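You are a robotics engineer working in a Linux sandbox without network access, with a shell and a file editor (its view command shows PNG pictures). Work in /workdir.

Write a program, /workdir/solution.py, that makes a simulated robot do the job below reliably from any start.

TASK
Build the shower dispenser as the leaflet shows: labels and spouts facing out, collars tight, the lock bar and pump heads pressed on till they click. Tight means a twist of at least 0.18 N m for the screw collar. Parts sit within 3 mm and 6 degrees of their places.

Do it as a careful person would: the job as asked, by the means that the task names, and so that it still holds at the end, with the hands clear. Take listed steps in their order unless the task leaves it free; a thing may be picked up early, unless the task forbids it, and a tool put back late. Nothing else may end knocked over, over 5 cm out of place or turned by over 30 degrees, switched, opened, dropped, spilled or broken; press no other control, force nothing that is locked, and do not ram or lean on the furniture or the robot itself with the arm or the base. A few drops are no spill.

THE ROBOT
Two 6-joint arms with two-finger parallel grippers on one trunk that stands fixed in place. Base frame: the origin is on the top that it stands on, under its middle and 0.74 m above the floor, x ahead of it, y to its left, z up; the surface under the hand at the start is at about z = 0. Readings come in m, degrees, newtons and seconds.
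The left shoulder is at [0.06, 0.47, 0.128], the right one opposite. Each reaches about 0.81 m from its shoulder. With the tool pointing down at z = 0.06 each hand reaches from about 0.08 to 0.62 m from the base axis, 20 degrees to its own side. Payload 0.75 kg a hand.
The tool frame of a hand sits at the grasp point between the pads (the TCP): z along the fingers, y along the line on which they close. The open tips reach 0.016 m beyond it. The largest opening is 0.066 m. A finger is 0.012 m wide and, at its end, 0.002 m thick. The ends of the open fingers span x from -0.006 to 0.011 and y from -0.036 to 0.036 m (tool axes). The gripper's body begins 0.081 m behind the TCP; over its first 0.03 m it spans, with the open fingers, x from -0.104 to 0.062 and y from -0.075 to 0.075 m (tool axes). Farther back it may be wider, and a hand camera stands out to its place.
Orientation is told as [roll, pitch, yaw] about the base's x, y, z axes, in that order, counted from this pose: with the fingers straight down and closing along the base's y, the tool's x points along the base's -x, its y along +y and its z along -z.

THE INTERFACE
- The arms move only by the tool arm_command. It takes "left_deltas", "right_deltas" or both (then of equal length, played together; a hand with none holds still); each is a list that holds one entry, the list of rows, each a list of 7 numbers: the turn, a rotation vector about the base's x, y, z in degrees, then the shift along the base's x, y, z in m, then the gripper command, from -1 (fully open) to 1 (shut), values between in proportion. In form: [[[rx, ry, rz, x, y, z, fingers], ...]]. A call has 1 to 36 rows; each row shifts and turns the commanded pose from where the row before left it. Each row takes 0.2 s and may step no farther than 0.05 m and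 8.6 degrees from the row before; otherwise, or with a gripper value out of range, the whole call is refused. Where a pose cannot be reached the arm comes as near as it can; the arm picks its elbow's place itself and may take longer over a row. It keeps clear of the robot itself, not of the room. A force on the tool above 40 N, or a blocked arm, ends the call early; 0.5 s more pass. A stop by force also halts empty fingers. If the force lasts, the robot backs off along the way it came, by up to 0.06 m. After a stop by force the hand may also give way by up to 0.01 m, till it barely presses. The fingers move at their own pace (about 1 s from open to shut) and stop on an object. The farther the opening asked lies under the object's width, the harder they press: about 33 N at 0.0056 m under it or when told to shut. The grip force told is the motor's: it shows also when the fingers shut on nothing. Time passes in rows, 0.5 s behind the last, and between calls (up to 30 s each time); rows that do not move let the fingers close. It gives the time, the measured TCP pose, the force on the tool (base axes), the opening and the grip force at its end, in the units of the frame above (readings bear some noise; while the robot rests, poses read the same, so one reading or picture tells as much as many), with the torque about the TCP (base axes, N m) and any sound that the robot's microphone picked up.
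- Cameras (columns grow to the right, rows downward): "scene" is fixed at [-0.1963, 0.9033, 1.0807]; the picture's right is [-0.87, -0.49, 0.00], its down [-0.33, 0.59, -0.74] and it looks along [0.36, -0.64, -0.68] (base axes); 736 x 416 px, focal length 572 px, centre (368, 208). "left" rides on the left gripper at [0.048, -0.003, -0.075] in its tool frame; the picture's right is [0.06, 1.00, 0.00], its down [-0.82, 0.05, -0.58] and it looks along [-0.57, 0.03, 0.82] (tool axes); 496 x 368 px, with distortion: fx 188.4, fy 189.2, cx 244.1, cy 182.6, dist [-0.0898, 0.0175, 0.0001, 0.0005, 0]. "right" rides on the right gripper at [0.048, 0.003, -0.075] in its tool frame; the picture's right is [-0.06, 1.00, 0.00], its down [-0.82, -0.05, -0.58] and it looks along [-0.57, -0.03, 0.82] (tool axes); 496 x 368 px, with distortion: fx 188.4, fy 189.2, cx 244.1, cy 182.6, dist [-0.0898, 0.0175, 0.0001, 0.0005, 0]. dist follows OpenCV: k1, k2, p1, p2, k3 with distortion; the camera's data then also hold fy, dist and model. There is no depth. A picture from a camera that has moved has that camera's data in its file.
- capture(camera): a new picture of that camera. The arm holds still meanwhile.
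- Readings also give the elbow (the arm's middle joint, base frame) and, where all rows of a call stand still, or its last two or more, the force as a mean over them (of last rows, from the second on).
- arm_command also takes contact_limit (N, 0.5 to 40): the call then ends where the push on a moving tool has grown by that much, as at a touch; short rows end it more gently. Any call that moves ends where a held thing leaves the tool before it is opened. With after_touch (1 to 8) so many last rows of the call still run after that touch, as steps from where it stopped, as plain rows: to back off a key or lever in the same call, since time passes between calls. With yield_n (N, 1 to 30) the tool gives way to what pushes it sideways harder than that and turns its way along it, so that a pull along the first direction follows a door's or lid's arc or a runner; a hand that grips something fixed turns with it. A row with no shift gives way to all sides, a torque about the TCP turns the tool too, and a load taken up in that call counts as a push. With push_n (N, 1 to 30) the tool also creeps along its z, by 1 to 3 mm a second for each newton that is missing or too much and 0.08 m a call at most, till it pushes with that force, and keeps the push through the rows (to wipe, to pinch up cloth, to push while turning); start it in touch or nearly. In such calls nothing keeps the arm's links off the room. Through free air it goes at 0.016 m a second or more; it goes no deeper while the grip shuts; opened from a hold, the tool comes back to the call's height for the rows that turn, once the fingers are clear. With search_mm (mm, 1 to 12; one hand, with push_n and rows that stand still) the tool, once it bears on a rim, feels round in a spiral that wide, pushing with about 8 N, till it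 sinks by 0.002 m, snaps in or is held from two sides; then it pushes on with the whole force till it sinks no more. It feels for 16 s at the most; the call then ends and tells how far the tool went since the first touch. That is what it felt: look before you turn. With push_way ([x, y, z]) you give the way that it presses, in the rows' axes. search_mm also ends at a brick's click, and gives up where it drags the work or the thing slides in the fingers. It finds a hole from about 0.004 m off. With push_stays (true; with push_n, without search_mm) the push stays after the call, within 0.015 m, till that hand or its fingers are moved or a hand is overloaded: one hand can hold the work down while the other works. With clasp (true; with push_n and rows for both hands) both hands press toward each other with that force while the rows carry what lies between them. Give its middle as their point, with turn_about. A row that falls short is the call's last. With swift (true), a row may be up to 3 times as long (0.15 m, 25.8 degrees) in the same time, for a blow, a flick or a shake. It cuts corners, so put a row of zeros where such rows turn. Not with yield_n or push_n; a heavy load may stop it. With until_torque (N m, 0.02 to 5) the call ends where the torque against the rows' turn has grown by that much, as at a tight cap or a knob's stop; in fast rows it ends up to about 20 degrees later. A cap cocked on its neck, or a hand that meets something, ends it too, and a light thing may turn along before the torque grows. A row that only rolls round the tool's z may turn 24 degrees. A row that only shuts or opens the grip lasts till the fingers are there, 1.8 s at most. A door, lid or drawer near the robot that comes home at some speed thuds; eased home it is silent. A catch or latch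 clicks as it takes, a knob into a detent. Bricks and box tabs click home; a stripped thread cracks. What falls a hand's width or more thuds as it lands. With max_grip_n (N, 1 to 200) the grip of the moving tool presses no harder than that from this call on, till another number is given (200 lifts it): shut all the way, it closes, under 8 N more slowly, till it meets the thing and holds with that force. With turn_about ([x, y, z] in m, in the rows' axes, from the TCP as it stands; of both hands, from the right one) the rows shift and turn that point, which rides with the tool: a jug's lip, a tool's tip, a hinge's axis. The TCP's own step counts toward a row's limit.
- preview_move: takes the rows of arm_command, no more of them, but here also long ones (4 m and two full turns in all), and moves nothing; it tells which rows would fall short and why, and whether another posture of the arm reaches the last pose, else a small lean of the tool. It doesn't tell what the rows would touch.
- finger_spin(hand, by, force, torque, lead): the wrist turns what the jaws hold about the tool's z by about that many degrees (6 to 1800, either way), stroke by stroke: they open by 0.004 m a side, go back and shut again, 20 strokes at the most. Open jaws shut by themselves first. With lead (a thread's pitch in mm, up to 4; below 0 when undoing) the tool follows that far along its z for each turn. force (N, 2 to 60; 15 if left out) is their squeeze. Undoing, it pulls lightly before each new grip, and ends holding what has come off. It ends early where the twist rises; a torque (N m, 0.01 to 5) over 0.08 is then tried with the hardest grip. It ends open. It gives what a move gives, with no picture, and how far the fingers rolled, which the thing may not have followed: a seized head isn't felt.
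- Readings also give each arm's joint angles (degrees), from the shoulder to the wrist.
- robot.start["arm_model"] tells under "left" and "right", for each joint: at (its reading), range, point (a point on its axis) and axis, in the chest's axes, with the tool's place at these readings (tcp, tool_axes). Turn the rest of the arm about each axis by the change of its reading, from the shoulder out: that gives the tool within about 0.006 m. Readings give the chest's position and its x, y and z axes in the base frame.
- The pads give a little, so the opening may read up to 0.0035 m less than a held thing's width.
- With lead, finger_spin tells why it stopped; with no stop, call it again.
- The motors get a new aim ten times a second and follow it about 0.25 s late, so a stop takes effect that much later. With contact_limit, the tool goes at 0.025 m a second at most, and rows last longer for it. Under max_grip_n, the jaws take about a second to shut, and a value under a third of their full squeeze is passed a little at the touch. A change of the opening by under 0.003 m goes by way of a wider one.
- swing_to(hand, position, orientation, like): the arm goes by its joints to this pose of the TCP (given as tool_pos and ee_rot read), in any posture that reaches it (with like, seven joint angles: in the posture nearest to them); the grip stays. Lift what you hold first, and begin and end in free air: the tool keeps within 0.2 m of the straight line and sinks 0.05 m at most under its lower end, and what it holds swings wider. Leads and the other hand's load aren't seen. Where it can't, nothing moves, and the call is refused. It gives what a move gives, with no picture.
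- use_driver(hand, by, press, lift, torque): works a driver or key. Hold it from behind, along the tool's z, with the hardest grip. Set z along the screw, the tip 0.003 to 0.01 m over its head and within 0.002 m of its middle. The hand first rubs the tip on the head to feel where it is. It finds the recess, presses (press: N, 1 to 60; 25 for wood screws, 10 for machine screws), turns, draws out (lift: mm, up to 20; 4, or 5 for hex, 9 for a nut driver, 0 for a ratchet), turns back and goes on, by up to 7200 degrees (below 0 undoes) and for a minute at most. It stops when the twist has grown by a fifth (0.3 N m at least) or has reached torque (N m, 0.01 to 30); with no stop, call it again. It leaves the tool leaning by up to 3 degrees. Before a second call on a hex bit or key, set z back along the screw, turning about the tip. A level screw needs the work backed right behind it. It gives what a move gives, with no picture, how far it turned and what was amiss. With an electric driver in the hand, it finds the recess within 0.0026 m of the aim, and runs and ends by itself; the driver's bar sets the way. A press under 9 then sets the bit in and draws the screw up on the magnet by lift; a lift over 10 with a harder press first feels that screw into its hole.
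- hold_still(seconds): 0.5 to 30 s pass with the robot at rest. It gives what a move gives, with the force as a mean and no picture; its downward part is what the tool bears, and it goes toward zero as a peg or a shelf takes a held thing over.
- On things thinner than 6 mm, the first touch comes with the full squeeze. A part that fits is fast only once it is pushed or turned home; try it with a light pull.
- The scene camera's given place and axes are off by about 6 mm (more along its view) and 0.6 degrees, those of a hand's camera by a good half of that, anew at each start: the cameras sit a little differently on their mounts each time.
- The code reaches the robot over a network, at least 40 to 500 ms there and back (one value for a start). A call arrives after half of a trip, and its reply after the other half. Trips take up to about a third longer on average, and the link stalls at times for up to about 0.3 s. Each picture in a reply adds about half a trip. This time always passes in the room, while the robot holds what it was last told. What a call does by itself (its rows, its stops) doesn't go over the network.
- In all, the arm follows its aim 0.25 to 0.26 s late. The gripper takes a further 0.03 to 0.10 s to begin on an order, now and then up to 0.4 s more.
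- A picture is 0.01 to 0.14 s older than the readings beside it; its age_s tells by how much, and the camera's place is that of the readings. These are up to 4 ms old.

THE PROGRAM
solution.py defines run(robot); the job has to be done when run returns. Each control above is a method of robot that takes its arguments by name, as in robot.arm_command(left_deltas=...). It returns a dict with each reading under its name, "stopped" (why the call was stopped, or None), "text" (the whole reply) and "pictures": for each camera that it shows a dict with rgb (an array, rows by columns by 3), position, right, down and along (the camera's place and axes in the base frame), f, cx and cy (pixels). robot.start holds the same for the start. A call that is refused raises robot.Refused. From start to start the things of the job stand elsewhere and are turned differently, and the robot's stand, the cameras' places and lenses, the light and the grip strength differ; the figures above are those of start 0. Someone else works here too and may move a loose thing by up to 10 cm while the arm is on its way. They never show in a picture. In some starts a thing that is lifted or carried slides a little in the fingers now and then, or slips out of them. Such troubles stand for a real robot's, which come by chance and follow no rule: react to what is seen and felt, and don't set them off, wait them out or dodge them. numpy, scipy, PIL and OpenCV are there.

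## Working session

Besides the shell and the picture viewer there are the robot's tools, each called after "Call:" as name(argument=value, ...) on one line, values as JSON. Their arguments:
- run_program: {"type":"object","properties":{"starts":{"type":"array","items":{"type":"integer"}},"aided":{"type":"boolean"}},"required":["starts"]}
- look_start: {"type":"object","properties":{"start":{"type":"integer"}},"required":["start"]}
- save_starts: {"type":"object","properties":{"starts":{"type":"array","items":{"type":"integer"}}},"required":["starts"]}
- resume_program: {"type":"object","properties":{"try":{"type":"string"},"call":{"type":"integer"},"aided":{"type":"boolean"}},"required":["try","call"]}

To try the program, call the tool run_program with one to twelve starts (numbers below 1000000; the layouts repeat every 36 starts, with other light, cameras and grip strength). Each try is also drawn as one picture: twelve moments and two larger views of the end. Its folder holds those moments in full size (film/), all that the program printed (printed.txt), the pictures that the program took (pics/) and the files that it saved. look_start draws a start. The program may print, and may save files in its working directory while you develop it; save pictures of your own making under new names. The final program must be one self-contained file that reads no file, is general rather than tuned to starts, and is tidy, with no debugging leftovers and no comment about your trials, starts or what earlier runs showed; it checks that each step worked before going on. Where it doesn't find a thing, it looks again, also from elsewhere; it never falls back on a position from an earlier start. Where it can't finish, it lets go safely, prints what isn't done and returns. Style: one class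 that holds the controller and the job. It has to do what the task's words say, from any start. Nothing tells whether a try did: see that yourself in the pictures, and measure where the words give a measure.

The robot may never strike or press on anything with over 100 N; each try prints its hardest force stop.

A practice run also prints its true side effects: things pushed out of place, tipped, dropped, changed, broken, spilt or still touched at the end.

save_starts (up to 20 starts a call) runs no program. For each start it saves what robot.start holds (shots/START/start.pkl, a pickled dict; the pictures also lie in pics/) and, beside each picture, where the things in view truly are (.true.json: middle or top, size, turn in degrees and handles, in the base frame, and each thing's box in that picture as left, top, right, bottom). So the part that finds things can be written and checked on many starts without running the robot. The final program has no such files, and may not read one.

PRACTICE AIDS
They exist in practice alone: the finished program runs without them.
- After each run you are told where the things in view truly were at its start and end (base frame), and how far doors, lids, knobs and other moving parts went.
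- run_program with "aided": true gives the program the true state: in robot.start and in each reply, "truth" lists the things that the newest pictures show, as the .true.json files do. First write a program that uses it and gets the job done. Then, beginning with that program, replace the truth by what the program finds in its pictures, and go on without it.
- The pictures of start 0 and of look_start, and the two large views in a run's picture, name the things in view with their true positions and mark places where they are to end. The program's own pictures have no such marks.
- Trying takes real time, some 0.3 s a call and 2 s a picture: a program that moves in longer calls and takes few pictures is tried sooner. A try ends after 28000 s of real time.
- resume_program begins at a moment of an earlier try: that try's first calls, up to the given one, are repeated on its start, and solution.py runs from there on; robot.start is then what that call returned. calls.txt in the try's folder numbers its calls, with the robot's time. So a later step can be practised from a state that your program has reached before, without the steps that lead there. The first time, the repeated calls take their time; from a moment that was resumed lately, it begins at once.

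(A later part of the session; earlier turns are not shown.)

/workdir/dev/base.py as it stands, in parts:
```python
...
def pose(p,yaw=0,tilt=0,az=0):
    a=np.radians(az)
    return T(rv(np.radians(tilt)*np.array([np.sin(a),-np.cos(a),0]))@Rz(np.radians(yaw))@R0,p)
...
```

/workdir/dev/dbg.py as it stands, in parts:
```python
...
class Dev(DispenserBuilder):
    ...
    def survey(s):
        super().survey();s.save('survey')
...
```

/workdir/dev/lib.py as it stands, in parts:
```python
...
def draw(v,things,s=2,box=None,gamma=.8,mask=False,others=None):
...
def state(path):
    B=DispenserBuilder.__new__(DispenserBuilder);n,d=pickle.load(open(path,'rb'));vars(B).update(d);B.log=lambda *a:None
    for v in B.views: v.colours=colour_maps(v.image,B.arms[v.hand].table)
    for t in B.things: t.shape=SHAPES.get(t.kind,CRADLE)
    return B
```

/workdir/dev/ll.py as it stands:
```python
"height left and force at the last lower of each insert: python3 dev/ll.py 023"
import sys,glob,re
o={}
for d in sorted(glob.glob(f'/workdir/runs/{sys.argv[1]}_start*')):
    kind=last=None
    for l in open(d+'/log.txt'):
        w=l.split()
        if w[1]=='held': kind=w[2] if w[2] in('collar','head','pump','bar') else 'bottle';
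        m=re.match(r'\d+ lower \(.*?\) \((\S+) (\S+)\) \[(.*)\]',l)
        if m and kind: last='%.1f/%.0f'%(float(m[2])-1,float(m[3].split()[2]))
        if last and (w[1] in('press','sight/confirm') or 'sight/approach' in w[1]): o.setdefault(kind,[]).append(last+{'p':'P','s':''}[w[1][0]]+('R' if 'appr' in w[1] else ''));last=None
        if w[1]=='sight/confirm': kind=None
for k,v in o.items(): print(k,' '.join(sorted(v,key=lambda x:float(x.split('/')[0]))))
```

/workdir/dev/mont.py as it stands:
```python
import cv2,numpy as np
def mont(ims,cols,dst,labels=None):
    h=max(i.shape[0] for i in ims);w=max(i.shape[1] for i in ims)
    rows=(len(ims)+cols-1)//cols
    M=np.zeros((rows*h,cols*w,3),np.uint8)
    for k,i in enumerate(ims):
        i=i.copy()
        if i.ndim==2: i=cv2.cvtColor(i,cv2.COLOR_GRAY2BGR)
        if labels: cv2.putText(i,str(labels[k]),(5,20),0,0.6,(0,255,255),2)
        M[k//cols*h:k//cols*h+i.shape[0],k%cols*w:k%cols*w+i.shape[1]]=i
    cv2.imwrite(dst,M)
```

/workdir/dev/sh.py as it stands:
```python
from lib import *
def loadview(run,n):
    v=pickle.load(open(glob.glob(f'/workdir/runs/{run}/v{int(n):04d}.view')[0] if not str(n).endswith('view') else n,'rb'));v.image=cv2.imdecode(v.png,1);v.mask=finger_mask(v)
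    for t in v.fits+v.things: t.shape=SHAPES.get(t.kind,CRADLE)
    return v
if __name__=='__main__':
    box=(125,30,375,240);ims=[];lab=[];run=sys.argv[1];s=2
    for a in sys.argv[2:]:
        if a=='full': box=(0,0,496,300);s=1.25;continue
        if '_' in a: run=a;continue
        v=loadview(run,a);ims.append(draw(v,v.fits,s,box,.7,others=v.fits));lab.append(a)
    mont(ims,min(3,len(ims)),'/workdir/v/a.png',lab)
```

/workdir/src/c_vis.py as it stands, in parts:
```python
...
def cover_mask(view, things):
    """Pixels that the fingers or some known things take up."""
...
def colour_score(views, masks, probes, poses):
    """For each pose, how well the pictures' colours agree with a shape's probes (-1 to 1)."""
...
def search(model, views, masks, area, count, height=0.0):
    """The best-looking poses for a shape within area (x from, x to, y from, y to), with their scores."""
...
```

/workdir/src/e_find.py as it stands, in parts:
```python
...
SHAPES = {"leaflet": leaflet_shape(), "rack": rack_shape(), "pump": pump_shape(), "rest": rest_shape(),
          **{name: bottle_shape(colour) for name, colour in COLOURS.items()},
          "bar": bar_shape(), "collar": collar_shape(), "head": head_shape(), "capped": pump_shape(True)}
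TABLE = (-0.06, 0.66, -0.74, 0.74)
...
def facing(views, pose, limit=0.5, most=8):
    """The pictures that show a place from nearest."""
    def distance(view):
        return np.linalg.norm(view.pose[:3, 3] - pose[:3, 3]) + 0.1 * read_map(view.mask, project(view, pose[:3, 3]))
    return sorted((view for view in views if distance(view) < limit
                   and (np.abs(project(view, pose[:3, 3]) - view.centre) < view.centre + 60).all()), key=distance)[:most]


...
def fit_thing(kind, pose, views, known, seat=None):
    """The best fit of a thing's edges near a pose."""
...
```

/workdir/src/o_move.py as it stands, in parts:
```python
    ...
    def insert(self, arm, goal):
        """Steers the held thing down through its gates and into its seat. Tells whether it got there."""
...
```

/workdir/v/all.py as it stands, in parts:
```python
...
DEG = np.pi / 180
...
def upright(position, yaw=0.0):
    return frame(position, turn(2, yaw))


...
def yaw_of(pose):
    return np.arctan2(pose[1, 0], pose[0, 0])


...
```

Call:
run_program(starts=[1,3,5,7,8,9,10,12], aided=true)

```text
start 1: the program ran to its end; ended at 1604 s after 788 calls; force stops 0; side effects: none; picture: runs/025_start1/film.png
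truly, at the start (base frame, m): orange dispenser bottle middle [0.404, 0.105, 0.071], turned -105.0 degrees; dip tube pump middle [0.395, -0.33, 0.094], turned -90.0 degrees; white dispenser bottle middle [0.363, 0.39, 0.071], turned -141.0 degrees; dip tube pump middle [0.395, -0.39, 0.094], turned -90.0 degrees; green dispenser bottle middle [0.452, -0.107, 0.071], turned -31.0 degrees; dip tube pump middle [0.395, -0.45, 0.094], turned -90.0 degrees; screw collar middle [0.184, -0.038, 0.009], turned 48.0 degrees; pump head middle [0.312, -0.427, 0.011], turned 112.0 degrees; screw collar middle [0.252, -0.502, 0.009], turned -121.0 degrees; pump head middle [0.19, -0.223, 0.011], turned 171.0 degrees; screw collar middle [0.371, -0.146, 0.009], turned 125.0 degrees; pump head middle [0.424, -0.191, 0.011], turned 180.0 degrees; lock bar middle [0.264, 0.357, 0.014], turned 97.0 degrees; leaflet middle [0.629, -0.147, 0.133], turned -89.0 degrees
truly, at the end (base frame, m): orange dispenser bottle middle [0.3, -0.032, 0.079], turned -93.0 degrees; dip tube pump middle [0.3, -0.032, 0.106], turned -49.0 degrees; white dispenser bottle middle [0.301, -0.1, 0.079], turned -92.0 degrees; dip tube pump middle [0.301, -0.1, 0.106], turned -47.0 degrees; green dispenser bottle middle [0.3, -0.168, 0.079], turned -88.0 degrees; dip tube pump middle [0.3, -0.168, 0.106], turned -46.0 degrees; screw collar middle [0.3, -0.032, 0.146], turned 19.0 degrees; pump head middle [0.287, -0.168, 0.186], turned -89.0 degrees; screw collar middle [0.3, -0.168, 0.146], turned -72.0 degrees; pump head middle [0.288, -0.1, 0.186], turned -90.0 degrees; screw collar middle [0.301, -0.1, 0.146], turned -156.0 degrees; pump head middle [0.288, -0.033, 0.186], turned -89.0 degrees;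 lock bar middle [0.3, -0.1, 0.137], turned -90.0 degrees
Setback: the orange slipped out of the fingers
The dispenser is built.

start 3: the program ran to its end; ended at 1211 s after 751 calls; force stops 1, the hardest at 44 N; side effects: none; picture: runs/025_start3/film.png
truly, at the start (base frame, m): orange dispenser bottle middle [0.322, 0.157, 0.071], turned 119.0 degrees; dip tube pump middle [0.345, -0.18, 0.094], turned -90.0 degrees; white dispenser bottle middle [0.343, 0.443, 0.071], turned 60.0 degrees; dip tube pump middle [0.345, -0.24, 0.094], turned -90.0 degrees; green dispenser bottle middle [0.282, 0.306, 0.071], turned -179.0 degrees; dip tube pump middle [0.345, -0.3, 0.094], turned -90.0 degrees; screw collar middle [0.371, 0.049, 0.009], turned -33.0 degrees; pump head middle [0.206, -0.383, 0.011], turned -86.0 degrees; screw collar middle [0.086, 0.01, 0.009], turned -86.0 degrees; pump head middle [0.448, -0.205, 0.011], turned -127.0 degrees; screw collar middle [0.356, -0.054, 0.009], turned 127.0 degrees; pump head middle [0.123, -0.101, 0.011], turned 22.0 degrees; lock bar middle [0.057, 0.231, 0.003], turned 170.0 degrees; leaflet middle [0.601, 0.013, 0.133], turned -88.0 degrees
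truly, at the end (base frame, m): orange dispenser bottle middle [0.25, 0.118, 0.079], turned -92.0 degrees; dip tube pump middle [0.25, 0.118, 0.106], turned -51.0 degrees; white dispenser bottle middle [0.25, 0.05, 0.079], turned -93.0 degrees; dip tube pump middle [0.249, 0.05, 0.106], turned -61.0 degrees; green dispenser bottle middle [0.25, -0.018, 0.079], turned -93.0 degrees; dip tube pump middle [0.251, -0.018, 0.106], turned -47.0 degrees; screw collar middle [0.25, 0.118, 0.146], turned -50.0 degrees; pump head middle [0.238, -0.018, 0.186], turned -92.0 degrees; screw collar middle [0.25, 0.05, 0.146], turned 154.0 degrees; pump head middle [0.237, 0.049, 0.186], turned -88.0 degrees; screw collar middle [0.25, -0.018, 0.146], turned 140.0 degrees; pump head middle [0.237, 0.118, 0.186], turned -90.0 degrees; lock bar middle [0.25, 0.05, 0.137], turned 90.0 degrees
The dispenser is built.

start 5: the program ran to its end; ended at 1272 s after 806 calls; force stops 0; side effects: none; picture: runs/025_start5/film.png
truly, at the start (base frame, m): orange dispenser bottle middle [0.102, -0.01, 0.071], turned -145.0 degrees; dip tube pump middle [0.345, -0.38, 0.094], turned -90.0 degrees; white dispenser bottle middle [0.472, 0.23, 0.071], turned -68.0 degrees; dip tube pump middle [0.345, -0.44, 0.094], turned -90.0 degrees; green dispenser bottle middle [0.332, 0.005, 0.071], turned -17.0 degrees; dip tube pump middle [0.345, -0.5, 0.094], turned -90.0 degrees; screw collar middle [0.03, -0.246, 0.009], turned 40.0 degrees; pump head middle [0.145, -0.242, 0.011], turned -153.0 degrees; screw collar middle [0.466, -0.271, 0.009], turned -64.0 degrees; pump head middle [0.273, -0.598, 0.011], turned 81.0 degrees; screw collar middle [0.193, -0.122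, 0.009], turned 87.0 degrees; pump head middle [0.362, -0.261, 0.011], turned 169.0 degrees; lock bar middle [0.095, 0.269, 0.003], turned 43.0 degrees
truly, at the end (base frame, m): orange dispenser bottle middle [0.25, -0.082, 0.079], turned -92.0 degrees; white dispenser bottle middle [0.25, -0.15, 0.079], turned -93.0 degrees; green dispenser bottle middle [0.251, -0.218, 0.079], turned -92.0 degrees; dip tube pump middle [0.25, -0.218, 0.106], turned -33.0 degrees; screw collar middle [0.25, -0.15, 0.146], turned -21.0 degrees; pump head middle [0.238, -0.082, 0.186], turned -90.0 degrees; screw collar middle [0.251, -0.218, 0.146], turned -60.0 degrees; pump head middle [0.237, -0.217, 0.186], turned -93.0 degrees; screw collar middle [0.25, -0.082, 0.146], turned 53.0 degrees; pump head middle [0.239, -0.151, 0.188], turned -88.0 degrees; lock bar middle [0.25, -0.15, 0.137], turned 90.0 degrees
Setback: the head is not where it was
Setback: the head is not where it was
The dispenser is built.

start 7: the program ran to its end; ended at 1122 s after 689 calls; force stops 1, the hardest at 49 N; side effects: none; picture: runs/025_start7/film.png
truly, at the start (base frame, m): orange dispenser bottle middle [0.104, 0.172, 0.071], turned 83.0 degrees; dip tube pump middle [0.395, -0.28, 0.094], turned -90.0 degrees; white dispenser bottle middle [0.28, 0.136, 0.071], turned -8.0 degrees; dip tube pump middle [0.395, -0.34, 0.094], turned -90.0 degrees; green dispenser bottle middle [0.151, 0.003, 0.071], turned 174.0 degrees; dip tube pump middle [0.395, -0.4, 0.094], turned -90.0 degrees; screw collar middle [0.387, 0.042, 0.009], turned 147.0 degrees; pump head middle [0.072, -0.32, 0.011], turned -138.0 degrees; screw collar middle [0.151, -0.216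, 0.009], turned -135.0 degrees; pump head middle [0.219, -0.35, 0.011], turned -96.0 degrees; screw collar middle [0.29, -0.534, 0.009], turned 14.0 degrees; pump head middle [0.29, -0.385, 0.011], turned 157.0 degrees; lock bar middle [0.249, 0.371, 0.017], turned -95.0 degrees; leaflet middle [0.635, 0.087, 0.133], turned -83.0 degrees
truly, at the end (base frame, m): orange dispenser bottle middle [0.3, 0.018, 0.079], turned -93.0 degrees; dip tube pump middle [0.299, 0.018, 0.106], turned -63.0 degrees; white dispenser bottle middle [0.3, -0.05, 0.079], turned -93.0 degrees; dip tube pump middle [0.3, -0.049, 0.106], turned -61.0 degrees; green dispenser bottle middle [0.3, -0.118, 0.079], turned -93.0 degrees; dip tube pump middle [0.3, -0.118, 0.106], turned -42.0 degrees; screw collar middle [0.3, 0.018, 0.146], turned -50.0 degrees; screw collar middle [0.3, -0.05, 0.146], turned -168.0 degrees; pump head middle [0.219, -0.35, 0.011], turned -96.0 degrees; screw collar middle [0.3, -0.118, 0.146], turned 64.0 degrees; pump head middle [0.29, -0.385, 0.011], turned 157.0 degrees; lock bar middle [0.3, -0.05, 0.137], turned -90.0 degrees
Setback: the fingers were held up over the head
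Setback: the fingers were held up over the head
Setback: the fingers were held up over the head
Setback: the fingers were held up over the head
Setback: the fingers were held up over the head
Setback: the fingers were held up over the head
Not done: the orange bottle's pump head, the white bottle's pump head, the green bottle's pump head

start 8: the program ran to its end; ended at 1909 s after 965 calls; force stops 0; side effects: none; picture: runs/025_start8/film.png
truly, at the start (base frame, m): orange dispenser bottle middle [0.108, 0.047, 0.071], turned 75.0 degrees; dip tube pump middle [0.345, -0.28, 0.094], turned -90.0 degrees; white dispenser bottle middle [0.377, 0.092, 0.071], turned -38.0 degrees; dip tube pump middle [0.345, -0.34, 0.094], turned -90.0 degrees; green dispenser bottle middle [0.112, -0.081, 0.071], turned -74.0 degrees; dip tube pump middle [0.345, -0.4, 0.094], turned -90.0 degrees; screw collar middle [0.215, -0.321, 0.009], turned -86.0 degrees; pump head middle [0.2, -0.234, 0.011], turned 87.0 degrees; screw collar middle [0.427, -0.284, 0.009], turned 61.0 degrees; pump head middle [0.362, -0.075, 0.011], turned 180.0 degrees; screw collar middle [0.293, -0.502, 0.009], turned 175.0 degrees; pump head middle [0.365, -0.197, 0.011], turned 103.0 degrees; lock bar middle [0.149, 0.249, 0.015], turned -99.0 degrees; leaflet middle [0.605, -0.109, 0.133], turned -87.0 degrees
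truly, at the end (base frame, m): orange dispenser bottle middle [0.25, 0.018, 0.079], turned -92.0 degrees; dip tube pump middle [0.25, 0.018, 0.106], turned -46.0 degrees; white dispenser bottle middle [0.251, -0.05, 0.079], turned -90.0 degrees; dip tube pump middle [0.251, -0.05, 0.106], turned -48.0 degrees; green dispenser bottle middle [0.251, -0.117, 0.079], turned -90.0 degrees; dip tube pump middle [0.25, -0.117, 0.106], turned -45.0 degrees; screw collar middle [0.251, -0.05, 0.146], turned -85.0 degrees; pump head middle [0.238, -0.118, 0.186], turned -89.0 degrees; screw collar middle [0.25, 0.018, 0.146], turned -20.0 degrees; pump head middle [0.237, 0.018, 0.187], turned -91.0 degrees; screw collar middle [0.251, -0.117, 0.146], turned -150.0 degrees; pump head middle [0.238, -0.05, 0.186], turned -89.0 degrees; lock bar middle [0.25, -0.05, 0.138], turned 90.0 degrees
Setback: the left arm finds no free way
The dispenser is built.

start 9: the program ran to its end; ended at 1366 s after 748 calls; force stops 0; side effects: none; picture: runs/025_start9/film.png
truly, at the start (base frame, m): orange dispenser bottle middle [0.418, -0.12, 0.071], turned 42.0 degrees; dip tube pump middle [0.395, -0.33, 0.094], turned -90.0 degrees; white dispenser bottle middle [0.41, 0.132, 0.071], turned 64.0 degrees; dip tube pump middle [0.395, -0.39, 0.094], turned -90.0 degrees; green dispenser bottle middle [0.453, 0.016, 0.071], turned 124.0 degrees; dip tube pump middle [0.395, -0.45, 0.094], turned -90.0 degrees; screw collar middle [0.25, -0.552, 0.009], turned 9.0 degrees; pump head middle [0.331, -0.369, 0.011], turned 104.0 degrees; screw collar middle [0.255, -0.306, 0.009], turned -76.0 degrees; pump head middle [0.149, -0.094, 0.011], turned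 42.0 degrees; screw collar middle [0.486, -0.396, 0.009], turned 84.0 degrees; lock bar middle [0.178, 0.301, 0.014], turned 28.0 degrees
truly, at the end (base frame, m): orange dispenser bottle middle [0.3, -0.032, 0.079], turned -92.0 degrees; dip tube pump middle [0.301, -0.032, 0.106], turned -49.0 degrees; white dispenser bottle middle [0.301, -0.099, 0.079], turned -92.0 degrees; dip tube pump middle [0.3, -0.1, 0.106], turned -38.0 degrees; green dispenser bottle middle [0.3, -0.168, 0.079], turned -93.0 degrees; dip tube pump middle [0.3, -0.168, 0.106], turned -49.0 degrees; screw collar middle [0.3, -0.168, 0.146], turned 65.0 degrees; pump head middle [0.287, -0.1, 0.186], turned -88.0 degrees; screw collar middle [0.3, -0.032, 0.146], turned -59.0 degrees; pump head middle [0.288, -0.032, 0.186], turned -88.0 degrees; screw collar middle [0.301, -0.099, 0.146], turned 99.0 degrees; pump head middle [0.287, -0.168, 0.187], turned -89.0 degrees; lock bar middle [0.3, -0.1, 0.137], turned 90.0 degrees
Setback: the head is not where it was
The dispenser is built.

start 10: the program ran to its end; ended at 3357 s after 1218 calls; force stops 0; side effects: none; picture: runs/025_start10/film.png
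truly, at the start (base frame, m): orange dispenser bottle middle [0.43, 0.123, 0.071], turned -145.0 degrees; dip tube pump middle [0.395, -0.23, 0.094], turned -90.0 degrees; white dispenser bottle middle [0.088, 0.147, 0.071], turned 179.0 degrees; dip tube pump middle [0.395, -0.29, 0.094], turned -90.0 degrees; green dispenser bottle middle [0.137, -0.006, 0.071], turned -157.0 degrees; dip tube pump middle [0.395, -0.35, 0.094], turned -90.0 degrees; screw collar middle [0.216, -0.055, 0.009], turned -73.0 degrees; pump head middle [0.425, -0.041, 0.011], turned 75.0 degrees; screw collar middle [0.199, -0.373, 0.009], turned -20.0 degrees; pump head middle [0.314, -0.211, 0.011], turned 161.0 degrees; screw collar middle [0.126, -0.191, 0.009], turned -61.0 degrees; pump head middle [0.379, -0.128, 0.011], turned 180.0 degrees; lock bar middle [0.167, 0.317, 0.006], turned -19.0 degrees; leaflet middle [0.604, 0.034, 0.133], turned -84.0 degrees
truly, at the end (base frame, m): orange dispenser bottle middle [0.299, 0.067, 0.079], turned -90.0 degrees; dip tube pump middle [0.298, 0.067, 0.106], turned -47.0 degrees; white dispenser bottle middle [0.42, 0.03, 0.025], turned -35.0 degrees; dip tube pump middle [0.404, 0.007, 0.026], turned -35.0 degrees; green dispenser bottle middle [0.299, -0.068, 0.079], turned -90.0 degrees; dip tube pump middle [0.299, -0.069, 0.106], turned -46.0 degrees; screw collar middle [0.299, 0.067, 0.146], turned -61.0 degrees; pump head middle [0.434, -0.05, 0.011], turned 79.0 degrees; screw collar middle [0.299, -0.068, 0.146], turned -3.0 degrees; pump head middle [0.314, -0.211, 0.011], turned 161.0 degrees; screw collar middle [0.381, -0.025, 0.025], turned -35.0 degrees; pump head middle [0.379, -0.128, 0.011], turned 180.0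 degrees; lock bar middle [0.169, -0.031, 0.027], turned 88.0 degrees
Setback: the collar is not where it was
Setback: the bar does not go into its place
Setback: the bar slipped out of the fingers
Setback: the bar was not found
Setback: the bar was not found
Setback: the bar was not found
Setback: the bar was not found
Not done: the lock bar, the orange bottle's pump head, the white bottle's pump head, the green bottle's pump head

start 12: the program ran to its end; ended at 1338 s after 528 calls; force stops 0; side effects: none; picture: runs/025_start12/film.png
truly, at the start (base frame, m): orange dispenser bottle middle [0.379, 0.299, 0.071], turned -150.0 degrees; dip tube pump middle [0.395, -0.13, 0.094], turned -90.0 degrees; white dispenser bottle middle [0.379, 0.41, 0.071], turned -93.0 degrees; dip tube pump middle [0.395, -0.19, 0.094], turned -90.0 degrees; green dispenser bottle middle [0.37, 0.111, 0.071], turned -164.0 degrees; dip tube pump middle [0.395, -0.25, 0.094], turned -90.0 degrees; screw collar middle [0.287, -0.186, 0.009], turned -35.0 degrees; pump head middle [0.402, 0.216, 0.011], turned 124.0 degrees; screw collar middle [0.252, -0.112, 0.009], turned 106.0 degrees; screw collar middle [0.122, -0.236, 0.009], turned 108.0 degrees; pump head middle [0.184, -0.167, 0.011], turned 57.0 degrees; lock bar middle [0.142, 0.15, 0.003], turned -115.0 degrees; leaflet middle [0.613, 0.045, 0.133], turned -90.0 degrees
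truly, at the end (base frame, m): orange dispenser bottle middle [0.299, 0.168, 0.079], turned -90.0 degrees; dip tube pump middle [0.395, -0.13, 0.094], turned -90.0 degrees; white dispenser bottle middle [0.301, 0.101, 0.079], turned -90.0 degrees; dip tube pump middle [0.395, -0.19, 0.094], turned -90.0 degrees; green dispenser bottle middle [0.3, 0.031, 0.079], turned -90.0 degrees; dip tube pump middle [0.395, -0.25, 0.094], turned -90.0 degrees; screw collar middle [0.287, -0.186, 0.009], turned -35.0 degrees; pump head middle [0.402, 0.216, 0.011], turned 124.0 degrees; screw collar middle [0.252, -0.112, 0.009], turned 106.0 degrees; pump head middle [0.429, -0.363, 0.011], turned -92.0 degrees; screw collar middle [0.122, -0.236, 0.009], turned 108.0 degrees; pump head middle [0.184, -0.167, 0.011], turned 57.0 degrees; lock bar middle [0.142, 0.15, 0.003], turned -115.0 degrees
Setback: the pump was not found
Setback: the pump was not found
Setback: the pump was not found
Setback: the pump was not found
Setback: the pump was not found
Setback: the pump was not found
Not done: the orange bottle's pump, the white bottle's pump, the green bottle's pump, the orange bottle's collar, the white bottle's collar, the green bottle's collar, the lock bar, the orange bottle's pump head, the white bottle's pump head, the green bottle's pump head
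```

```bash
cd /workdir; grep -n -E "SETBACK|saved|thud|passed its|blocked" runs/025_start10/log.txt | cut -c1-120 | head -12; grep -h "saved" runs/025*/log.txt | grep end | tr '\n' ';'; echo; grep -h " feel " runs/025*/log.txt | awk '$5>0' | cut -c1-90; python3 dev/ll.py 025 | cut -c1-420
```

```text
18:60 saved survey t 132 cpu 84 MB 373
146:436 SETBACK the collar is not where it was 925.0
286:974 SETBACK the bar does not go into its place 1950.2
304:1029 SETBACK the bar was not found 2153.7
321:1087 SETBACK the bar was not found 2483.9
338:1152 SETBACK the bar was not found 2926.0
355:1213 SETBACK the bar was not found 3348.0
356:1217 saved end t 3356 cpu 943 MB 373
787 saved end t 1603 cpu 158 MB 373;1217 saved end t 3356 cpu 943 MB 373;527 saved end t 1338 cpu 392 MB 373;750 saved end t 1210 cpu 132 MB 379;805 saved end t 1272 cpu 146 MB 381;688 saved end t 1122 cpu 126 MB 373;964 saved end t 1908 cpu 169 MB 375;747 saved end t 1365 cpu 145 MB 379;
747 feel bar False 114 (10.7 13.5) [-2.1 -6.5 16.2]
861 feel bar False 98 (0.9 17.8) [-1.4 -1.9 21.1]
972 feel bar False 98 (0.9 25.3) [-0.1 -1.5 30.1]
382 feel collar True 28 (0.7 4.9) [-0.1 -0.5 -0.5]
484 feel collar True 7 (0.6 7.2) [ 1.2 -0.2 -0.3]
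581 feel collar True 9 (0.7 6.6) [0.3 0.3 0.5]
410 feel collar True 41 (1.0 5.4) [-0.3  0.3 -0.2]
518 feel collar True 18 (1.1 8.2) [-0.   0.6 -0.3]
656 feel collar True 52 (0.8 5.2) [ 2.9  0.  -1.4]
815 feel head True 17 (1.3 11.3) [-3.6  0.9  3.3]
855 feel head True 8 (1.6 7.2) [3.  1.6 2.6]
959 feel head True 76 (1.9 14.0) [-0.2 -0.4  0. ]
711 feel head True 27 (1.4 13.7) [ 0.4 -0.5  3.7]
bottle 0.3/13 0.6/9 0.6/12 1.1/13 1.1/13 1.1/11 1.1/10 1.2/13 1.4/9 1.5/7 1.5/12 1.5/4 1.6/13 1.7/14 1.8/12 1.9/13 2.0/13 2.0/12 2.3/8 2.3/15 2.4/16 2.6/13 2.9/14 2.9/12 3.4/11
pump -0.2/10 -0.1/9 0.0/10 0.2/9 0.2/9 0.3/9 0.5/9 0.5/9 0.6/7 0.6/3 0.8/12 1.1/3 1.1/12 1.2/10 1.3/9 1.3/10 1.4/6 1.5/7 1.9/12 2.9/8 2.9/10
collar -1.8/5 -1.7/6 -1.4/10 -1.0/-1 -0.9/0 -0.7/4 -0.7/8 -0.7/3 -0.7/8 -0.6/2 -0.6/3 -0.5/1 -0.5/2 -0.4/3 -0.4/3 -0.3/2 -0.3/7 -0.2/4 0.1/6 0.5/9 0.6/8
bar -0.9/9 -0.6/8 -0.2/7 -0.1/9 0.3/6P 0.6/3P 3.0/11 16.2/4R 21.1/10R
head -0.1/11 0.0/13 2.0/16 2.0/10 2.6/9 3.3/8P 3.7/12P 4.5/10P 4.8/7P 4.8/9P 4.9/8P 5.3/8P 5.6/10P 5.7/10P 6.1/6P 6.5/8P
```

View /workdir/runs/025_start10/film.png

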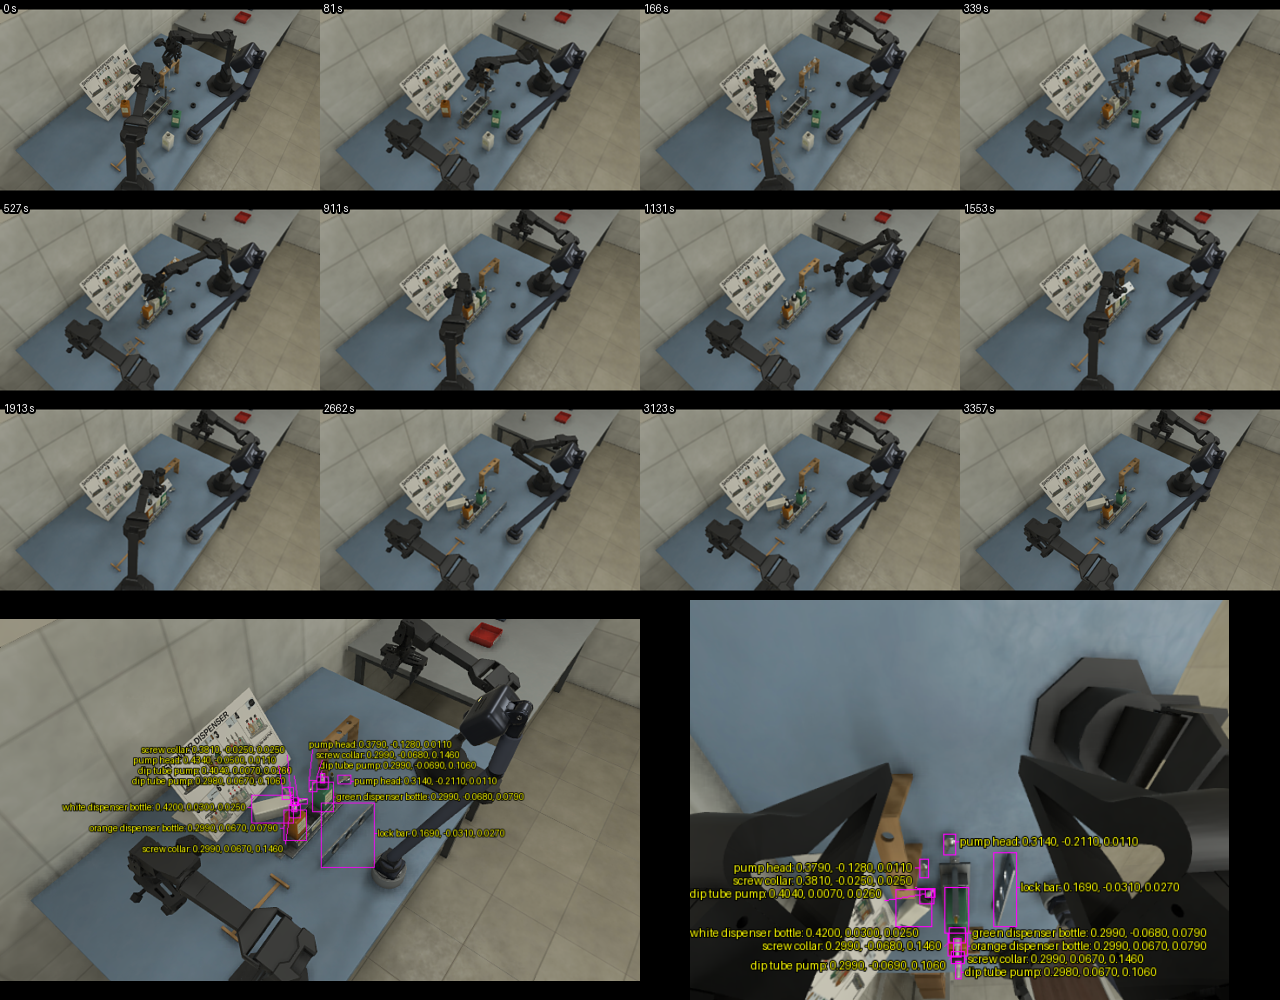

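```bash
cd /workdir; awk '/MOVE bar/{f=1} f' runs/025_start10/log.txt | grep -v "lower" | cut -c1-140 | head -24; awk '/MOVE bar/{f=1} f' runs/025_start10/log.txt | grep lower | head -6; grep "add bar" runs/025_start10/log.txt
```

```text
607 MOVE bar left 0.3 (1 0) (1 1)  t 1307
612 sight/reach_for bar m0.87/83 [ 0.1  0.2 -0.2] [-0.8  0.7  0.2] T [0.167, 0.317, 0.006] y-19 t1 z0.0 2.4
614 sight/reach_for bar m0.81/83 [0. 0. 0.] [-0.4  0.1 -0.2] T [0.167, 0.317, 0.006] y-19 t1 z0.0 2.2
618 shut 53.7 32.8
622 held bar m0.19/77 [-0.8  0.  -0.7] [-0.1  0.6 -0.1] T [0.287, -0.024, 0.206] y87 t22 z0.154 
622 sight/approach cradle m0.64/28 [ 0. -0. -0.] [ 0.4 -1.2  0.3]  0.3
624 held bar m0.36/77 [-8.8  0.7  1.1] [ 0.   0.7 -6.7] T [0.287, -0.01, 0.202] y87 t22 z0.15 191.4
747 feel bar False 114 (10.7 13.5) [-2.1 -6.5 16.2]
751 held bar m0.38/63 [-0.8  0.2  1.9] [ 0.3 -2.1 -0.2] T [0.291, -0.031, 0.201] y90 t34 z0.169 
751 sight/approach cradle m0.81/32 [ 0. -0.  0.] [ 0.4 -0.1  0.6]  0.6
753 held bar m0.41/67 [-9.   0.5  4.9] [ 0.1 -3.  -1.2] T [0.293, -0.013, 0.197] y90 t34 z0.165 195.2
861 feel bar False 98 (0.9 17.8) [-1.4 -1.9 21.1]
865 held bar m0.30/65 [-1.1  0.   0. ] [-0.6  0.1  0.3] T [0.291, -0.032, 0.201] y93 t36 z0.171 
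865 sight/approach cradle m0.70/32 [ 0. -0.  0.] [-0.  -0.   0.2]  0.2
867 held bar m0.40/63 [-9.8 -0.3 -3.3] [ 0.1 -3.4 -3.2] T [0.293, -0.013, 0.197] y93 t36 z0.168 192.9
972 feel bar False 98 (0.9 25.3) [-0.1 -1.5 30.1]
974 SETBACK the bar does not go into its place 1950.2
979 held bar m0.12/37 [-0.3  0.1  0.7] [ 0.  -0.   0.1] T [0.167, -0.052, 0.033] y88 t90 z0.004 38.7
984 look_at seek
986 look_at seek
988 look_at seek
992 look_at seek
995 look_at seek
997 look_at seek
617 lower (4.8 11.3) (0.1 -0.4) [ 1.  -0.9  3.1]
633 lower (15.5 30.9) (10.7 14.5) [ 2.1 -2.8  9.4]
641 lower (1.6 15.8) (2.6 14.0) [-1.3 -2.8 12.3]
648 lower (3.1 15.9) (2.3 15.3) [-0.6 -3.   5.1]
656 lower (3.7 15.0) (2.3 14.0) [ 1.1 -4.4  6.4]
664 lower (3.6 16.6) (3.5 14.4) [-2.8 -4.4 11.3]
60 add bar [174.1 315.8   2.2] 70 1 m0.86/615 T [0.167, 0.317, 0.006] y-19 t1 z0.0
```

```bash
cd /workdir; python3 - <<'E'
import sys;sys.path.insert(0,'dev')
from sh import *
ims=[]
for n in (612,614,622):
    v=loadview('025_start10',n);ims.append(draw(v,v.fits[:1]+[t for t in v.things if t.kind=='rest'],1,(0,0,496,280),.7,others=v.fits[:1]))
mont(ims,3,'/workdir/v/a.png',['']*3)
E
cat dev/aims.py | head -8; python3 dev/aims.py 025_start10 615 622; grep "add rest" runs/025_start10/log.txt
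```

```text
from lib import *
def load(run):
    out=[];f=open(glob.glob(f'/workdir/runs/{run}*')[0]+'/aims.pkl','rb')
    while True:
        try: out.append(pickle.load(f))
        except EOFError: return out
if __name__=='__main__':
    np.set_printoptions(precision=1)
615 l follow glide p [168.8 321.9  32.2] q [-47.2 -11.4 144.8  -7.1  57.  148.9] lead [-0.8 -0.6  0.6 -0.4 -0.2 -0.6] F [ 0.3 -0.2  3.2]
616 l correct lower p [164.3 322.7  25.1] q [-47.8 -10.1 145.5  -7.6  55.8 148.6] lead [-0.5 -0.8  0.6 -0.3 -0.1 -0.3] F [ 1.2 -0.2  1.7]
617 l correct lower p [164.4 323.2  20.7] q [-47.7  -9.4 146.   -7.6  54.6 148.9] lead [-0.6 -0.5  0.7 -0.3 -0.4 -0.2] F [ 1.  -0.9  3.1]
619 l follow glide p [167.2 322.1  50.1] q [-47.4 -14.1 142.9  -6.9  62.2 148.3] lead [-0.5 -1.2 -0.4 -0.1  0.4 -0.2] F [ 0.5 -0.4 -7.7]
620 l follow sweep p [169.8 321.2 220.8] q [-47.1 -26.2 117.6  -6.   99.4 145.6] lead [-0.4 -1.1 -0.6 -0.2  0.3 -0.1] F [-0.1  0.5 -5.4]
621 l follow sweep p [291.3 -17.8 218.9] q [-61.6  38.4  34.   -8.3 101.7  23.8] lead [ 1.2 -1.5  1.1  0.4 -1.5 -1.2] F [-8.3 10.5 -4.2]
60 add rest [246.9 322.   -0.6] -1 0 m0.71/325 
```

View /workdir/v/a.png

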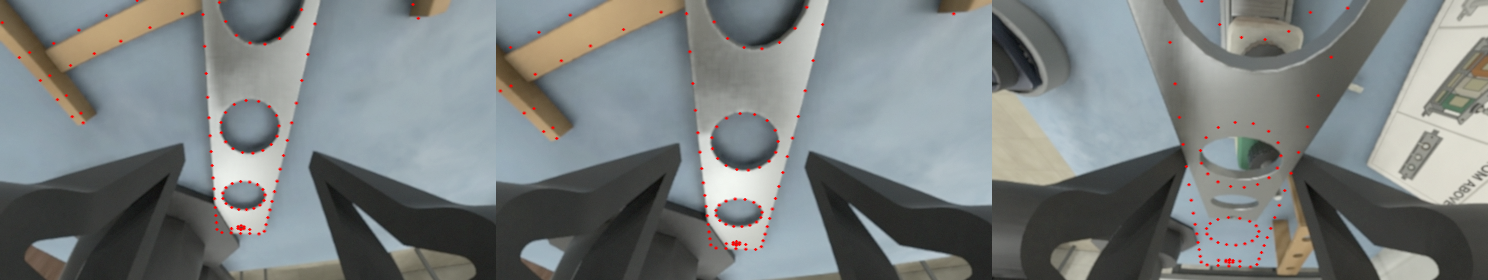

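```bash
cd /workdir; awk '/MOVE head/{f=1} f' runs/025_start7/log.txt | grep -v hardest.*N\'}$ | cut -c1-130 | head -14; grep -B3 -m1 "passed its\|blocked" runs/025_start7/log.txt | cut -c1-210; echo; grep -B4 -m1 "passed its\|blocked" runs/025_start3/log.txt | cut -c1-210; echo; grep -B3 -A3 "SETBACK" runs/025_start8/log.txt | cut -c1-130;echo; grep " add " runs/025_start12/log.txt | cut -c1-70 | head -5
```

```text
618 MOVE head right 1.0 (7 9) (7 9)  t 1018
623 sight/reach_for head m0.74/54 [-0.  -0.   0.5] [1.  0.5 0.1] T [0.072, -0.32, 0.011] y-138 t0 z0.0 0.8
625 sight/reach_for head m0.79/56 [-0.  -0.  -0.3] [ 0.  -0.1 -0. ] T [0.072, -0.32, 0.011] y-138 t0 z0.0 0.8
628 lower (7.6 16.6) (7.4 16.3) [0.2 3.1 3.3]
628 SETBACK the fingers were held up over the head 1033.3
631 MOVE head right 1.3 (2 4) (2 4)  t 1037
634 sight/reach_for head m0.79/65 [-0.   0.  -1.3] [-1.3  1.   0.1] T [0.072, -0.32, 0.011] y-138 t0 z0.0 0.8
636 sight/reach_for head m0.92/65 [-0.  -0.  -0.7] [-0.2 -0.1  0.3] T [0.072, -0.32, 0.011] y-138 t0 z0.0 1.1
639 lower (0.7 37.0) (0.6 36.9) [-0.4  2.1  4.8]
639 SETBACK the fingers were held up over the head 1049.3
642 MOVE head right 1.5 (7 9) (7 9)  t 1053
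645 sight/reach_for head m0.86/58 [-0.  -0.   2.3] [ 1.3 -1.1 -0. ] T [0.072, -0.32, 0.011] y-138 t0 z0.0 1.1
647 sight/reach_for head m0.73/55 [-0.  -0.   0.5] [ 0.1  0.4 -0. ] T [0.072, -0.32, 0.011] y-138 t0 z0.0 1.0
650 lower (2.8 37.3) (2.7 37.1) [-0.6  1.3  2.2]
584 sight/reach_for bar m0.89/74 [-0.3  0.2 -0.2] [-1.  -0.4 -1. ] T [0.249, 0.371, 0.017] y-95 t0 z0.014 12.7
586 sight/reach_for bar m0.86/77 [0.1 0.1 0. ] [-0.1 -0.2  0.1] T [0.249, 0.371, 0.017] y-95 t0 z0.014 12.8
589 lower (3.9 10.1) (2.1 1.4) [-1.5  3.6 21.6]
593   # arm_command {'stopped': 'stopped in row 1 (left hand): the force on the tool passed its limit at 49 N (the readings are from after the stop)'}

710 MOVE head right 0.2 (0 3) (0 3)  t 1149
715 sight/reach_for head m0.85/62 [-0.  -0.   2.1] [ 0.5  0.6 -0.2] T [0.206, -0.383, 0.011] y-86 t0 z0.0 -0.6
717 sight/reach_for head m0.89/65 [ 0.   0.  -0.5] [0.6 0.2 0. ] T [0.206, -0.383, 0.011] y-86 t0 z0.0 -0.6
721 lower (1.3 11.9) (3.0 2.3) [-13.7  -7.1  20.1]
723   # arm_command {'stopped': 'stopped in row 1 (right hand): the force on the tool passed its limit at 44 N (the readings are from after the stop)'}

104 sight/reach_for white m0.86/64 [-0.  -0.1  0.1] [-0.3 -0.1  0.1] T [0.377, 0.092, 0.071] y-38 t0 z0.0 0.9
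108 lower (2.0 12.7) (0.6 -0.3) [ 0.6 -1.   2.6]
109 shut 25.2 33.0
110 SETBACK the left arm finds no free way 253.7
113 held white m0.85/51 [-0.   0.3 -0.1] [-0.7 -0.1  0.2] T [0.374, 0.088, 0.115] y-75 t0 z0.044 44.9
118 lower (1.2 12.6) (0.8 3.9) [ 3.2 -2.5 12.5]
122 sight/confirm white m0.91/65 [ 0.1 -0.  -0.1] [ 1.  -0.7  0.5] T [0.372, 0.089, 0.071] y-76 t0 z0.0 0.5

60 add cradle [307.5 102.6   0. ] 0 0 m1.00/0 
60 add leaflet [621.6  48.3   0.3] 0 0 m0.91/229 
60 add rest [246.9 418.4  -0.2] 0 0 m0.80/235 
60 add orange [386.5 301.9   0.6] 31 0 m0.80/333 T [0.379, 0.299, 0.07
60 add green [377.5 113.8   0.7] 17 0 m0.81/380 T [0.37, 0.111, 0.071]
```

```bash
cd /workdir; python3 dev/aims.py 025_start7 587 594; python3 dev/aims.py 025_start7 624 628;python3 dev/aims.py 025_start7 635 639; python3 dev/aims.py 025_start3 718 724; python3 dev/aims.py 025_start8 108 111; awk '$1>=589 && $1<=600' runs/025_start7/log.txt | cut -c1-100|grep -v hardest; awk '$1>=721 && $1<=730' runs/025_start3/log.txt | cut -c1-100|grep -v hardest; cat > dev/t.py <<'E'
from lib import *
B=state('/workdir/runs/025_start12/survey.state');print([t.kind for t in B.things])
m=[cover_mask(v,B.things[:2]) for v in B.views]
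for g in search(SHAPES['rack'],B.views,m,TABLE,4):
    t=fit_thing('rack',g.pose,B.views,B.things[:2]);print(g.pose[:3,3],round(yaw_of(g.pose)/DEG),g.score,t.match,t.seen,t.pose[:3,3])
P=upright((.402,-.188,0));print(colour_score(B.views,m,SHAPES['rack'].probes,P[None]),[colour_score(B.views,m,[p],P[None]) for p in SHAPES['rack'].probes+SHAPES['rack'].core])
t=fit_thing('rack',P,B.views,B.things[:2]);print(t.match,t.seen)
v=facing(B.views,P)[1];im=draw(v,[t],1,None,.7)
mont([im]+[cv2.cvtColor(v.colours[k],cv2.COLOR_GRAY2BGR) for k in ('wood','pale')],3,'/workdir/v/a.png',['']*3);print(B.arms[v.hand].table)
E
python3 dev/t.py
```

```text
587 l follow glide p [253.8 369.3  41. ] q [ -8.7 -15.  148.2 -28.2  48.1 101.4] lead [ 0.2 -0.8  0.4 -0.1  0.3 -0.2] F [0.7 0.2 2.2]
588 l correct lower p [251.4 367.4  34.2] q [ -9.5 -13.9 148.9 -28.7  46.6 101.5] lead [ 0.7 -0.6  0.4  0.1  0.4  0.3] F [0.5 0.5 2.7]
589 l correct lower p [251.6 368.4  32.2] q [ -9.1 -13.5 149.1 -29.1  46.1 101.6] lead [ 0.5 -0.2  0.7  0.3 -0.5  0.7] F [-1.5  3.6 21.6]
590 l correct settle p [251.6 368.6  32.2] q [ -9.  -13.6 149.2 -29.2  45.9 101.4] lead [ 0.5  0.   0.7  0.6 -0.4  1.2] F [ 0.1  2.4 23.4]
591 l correct settle p [251.6 368.7  32.2] q [ -8.9 -13.7 149.3 -29.3  45.9 101.6] lead [ 0.4  0.2  0.7  1.1 -0.3  1.5] F [ 1.3  3.1 27.4]
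592 l correct settle p [251.5 368.6  32.2] q [ -9.1 -13.8 149.4 -29.2  45.8 101.5] lead [ 0.4  0.3  0.8  1.3 -0.3  2. ] F [-0.3  3.  30. ]
594 l follow glide p [247.1 368.9  62.4] q [ -9.2 -19.5 146.7 -25.5  54.1  96.3] lead [-0.  -0.5 -1.1 -0.   0.2 -0.5] F [ 0.6 -0.5 -6.5]
624 r follow glide p [  95.9 -320.9   43.1] q [ 99.6 -22.  153.  -20.5  59.2 -49.1] lead [ 1.1 -0.4  0.5  0.6  0.   0.8] F [-0.6  3.8  5.4]
626 r follow glide p [  97.3 -320.3   38.3] q [ 99.  -20.9 153.4 -20.9  57.8 -48.7] lead [ 1.6  0.3  1.   0.9 -1.1  1.5] F [0.7 2.2 5.3]
627 r correct lower p [  97.2 -320.4   38.1] q [ 99.  -20.9 153.4 -20.9  57.7 -48.6] lead [ 2.1  0.7  1.8  1.7 -2.   1.8] F [2.  2.1 3.9]
628 r correct lower p [  97.2 -320.5   38. ] q [ 99.  -20.9 153.5 -20.9  57.7 -48.6] lead [ 2.7  1.1  2.6  2.5 -3.   2.1] F [0.2 3.1 3.3]
635 r follow glide p [  96.4 -324.1   61.1] q [104.3 -23.5 151.2 -22.9  66.5 136.3] lead [-0.8  3.8  1.2 -0.2 -4.3  1.9] F [0.1 3.5 4.6]
637 r follow glide p [  95.8 -323.9   61.8] q [104.9 -23.5 151.2 -23.1  66.8 136.7] lead [-1.5  5.8  1.9 -0.2 -6.9  2.9] F [0.3 2.7 5.3]
638 r correct lower p [  95.8 -324.    61.7] q [104.9 -23.5 151.2 -23.1  66.8 136.7] lead [-2.   7.3  2.   0.3 -7.7  4. ] F [0.1 1.4 5.3]
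639 r correct lower p [  95.8 -324.    61.7] q [104.9 -23.6 151.2 -23.1  66.7 136.6] lead [-2.4  8.8  2.1  0.5 -8.6  5.2] F [-0.4  2.1  4.8]
718 r follow glide p [ 228.4 -382.4   33.6] q [ 31.3 -17.3 148.9  -4.7  49.4  14.4] lead [ 0.2 -0.1  0.2 -0.2 -0.4  0.5] F [0.7 0.9 3.5]
719 r correct lower p [ 229.2 -381.8   29.3] q [ 31.3 -16.3 149.1  -4.8  48.1  14.9] lead [ 0.1 -0.1  0.5 -0.1 -0.3  0.2] F [-3.  -0.9  6.3]
720 r correct lower p [ 227.7 -382.1   25.9] q [ 31.3 -16.  149.7  -4.7  47.2  14.6] lead [ 0.2  0.4  0.5 -0.3 -0.5  0.5] F [-11.4  -5.3  14.5]
721 r correct lower p [ 229.5 -381.2   23.9] q [ 31.3 -15.9 150.2  -4.9  45.6  14.9] lead [ 0.1  1.2  0.4 -0.1 -0.   0.2] F [-13.7  -7.1  20.1]
722 r correct settle p [ 229.5 -381.1   23.8] q [ 31.4 -15.9 150.2  -5.1  45.6  15.2] lead [-0.   1.8  0.4  0.1  0.2 -0.1] F [-21.8 -11.2  29.9]
723 r correct settle p [ 229.5 -381.3   23.9] q [ 31.3 -15.9 150.2  -4.9  45.6  14.8] lead [0.1 2.5 0.5 0.  0.4 0.2] F [-5.5 -2.6  5.3]
724 r correct settle p [ 229.2 -380.8   23.8] q [ 31.6 -15.9 150.2  -5.1  45.6  15.5] lead [-0.3  0.6  0.1  0.2  0.2 -0.7] F [-12.6  -6.3  11.8]
108 l correct lower p [380.   85.5 146.4] q [-54.5  22.5  75.5  11.2  73.  -30.4] lead [-0.3 -0.3  0.1 -0.  -0.3 -0.5] F [ 0.6 -1.   2.6]
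110 l follow glide p [381.3  84.7 176.7] q [-54.5  22.3  70.   11.1  78.8 -29.6] lead [-0.1 -2.1 -0.4 -0.3 -0.1 -0.1] F [ 1.1 -0.8 -4.7]
589 lower (3.9 10.1) (2.1 1.4) [-1.5  3.6 21.6]
593   # arm_command {'stopped': 'stopped in row 1 (left hand): the force on the tool passed its limi
593 shut 56.3 1.8
597 held bar m0.89/75 [ 0.4 -0.   0.1] [0.2 1.3 0.5] T [0.3, -0.055, 0.204] y-90 t1 z0.198 
597 sight/approach cradle m0.55/10 [-0.  0. -0.] [0.8 0.  0.1]  0.1
599 held bar m0.81/75 [0.1 0.1 0. ] [-0.1  0.1  0.3] T [0.302, -0.05, 0.2] y-90 t0 z0.196 196.9
721 lower (1.3 11.9) (3.0 2.3) [-13.7  -7.1  20.1]
723   # arm_command {'stopped': 'stopped in row 1 (right hand): the force on the tool passed its lim
725 shut 24.4 32.8
729 held head m0.85/47 [-0.1  0.1  1.6] [-0.6 -0.3  0.2] T [0.25, -0.012, 0.231] y-89 t0 z0.22 
729 sight/approach pump m0.65/49 [ 0.1  0.1 -0. ] [-0.2 -0.5 -0. ] T [0.251, -0.018, 0.106] y-47 t0 
['cradle', 'leaflet', 'rest', 'orange', 'green', 'white', 'bar', 'collar', 'collar', 'collar', 'head', 'head']
[ 0.4  -0.19  0.  ] 0 0.6198678372009825 0.5257140038293137 322 [ 0.4  -0.19  0.  ]
[ 0.4  -0.14  0.  ] 0 0.15149185220373113 0.29432301459269106 300 [ 0.4  -0.14 -0.  ]
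[ 0.4  -0.24  0.  ] 4 0.1442248352059114 0.48726911603501105 284 [ 0.4  -0.23  0.  ]
[0.61] [array([0.57]), array([0.66]), array([0.71]), array([0.47]), array([0.95])]
0.8845324428091355 320
[4.85 4.93 4.95]
```

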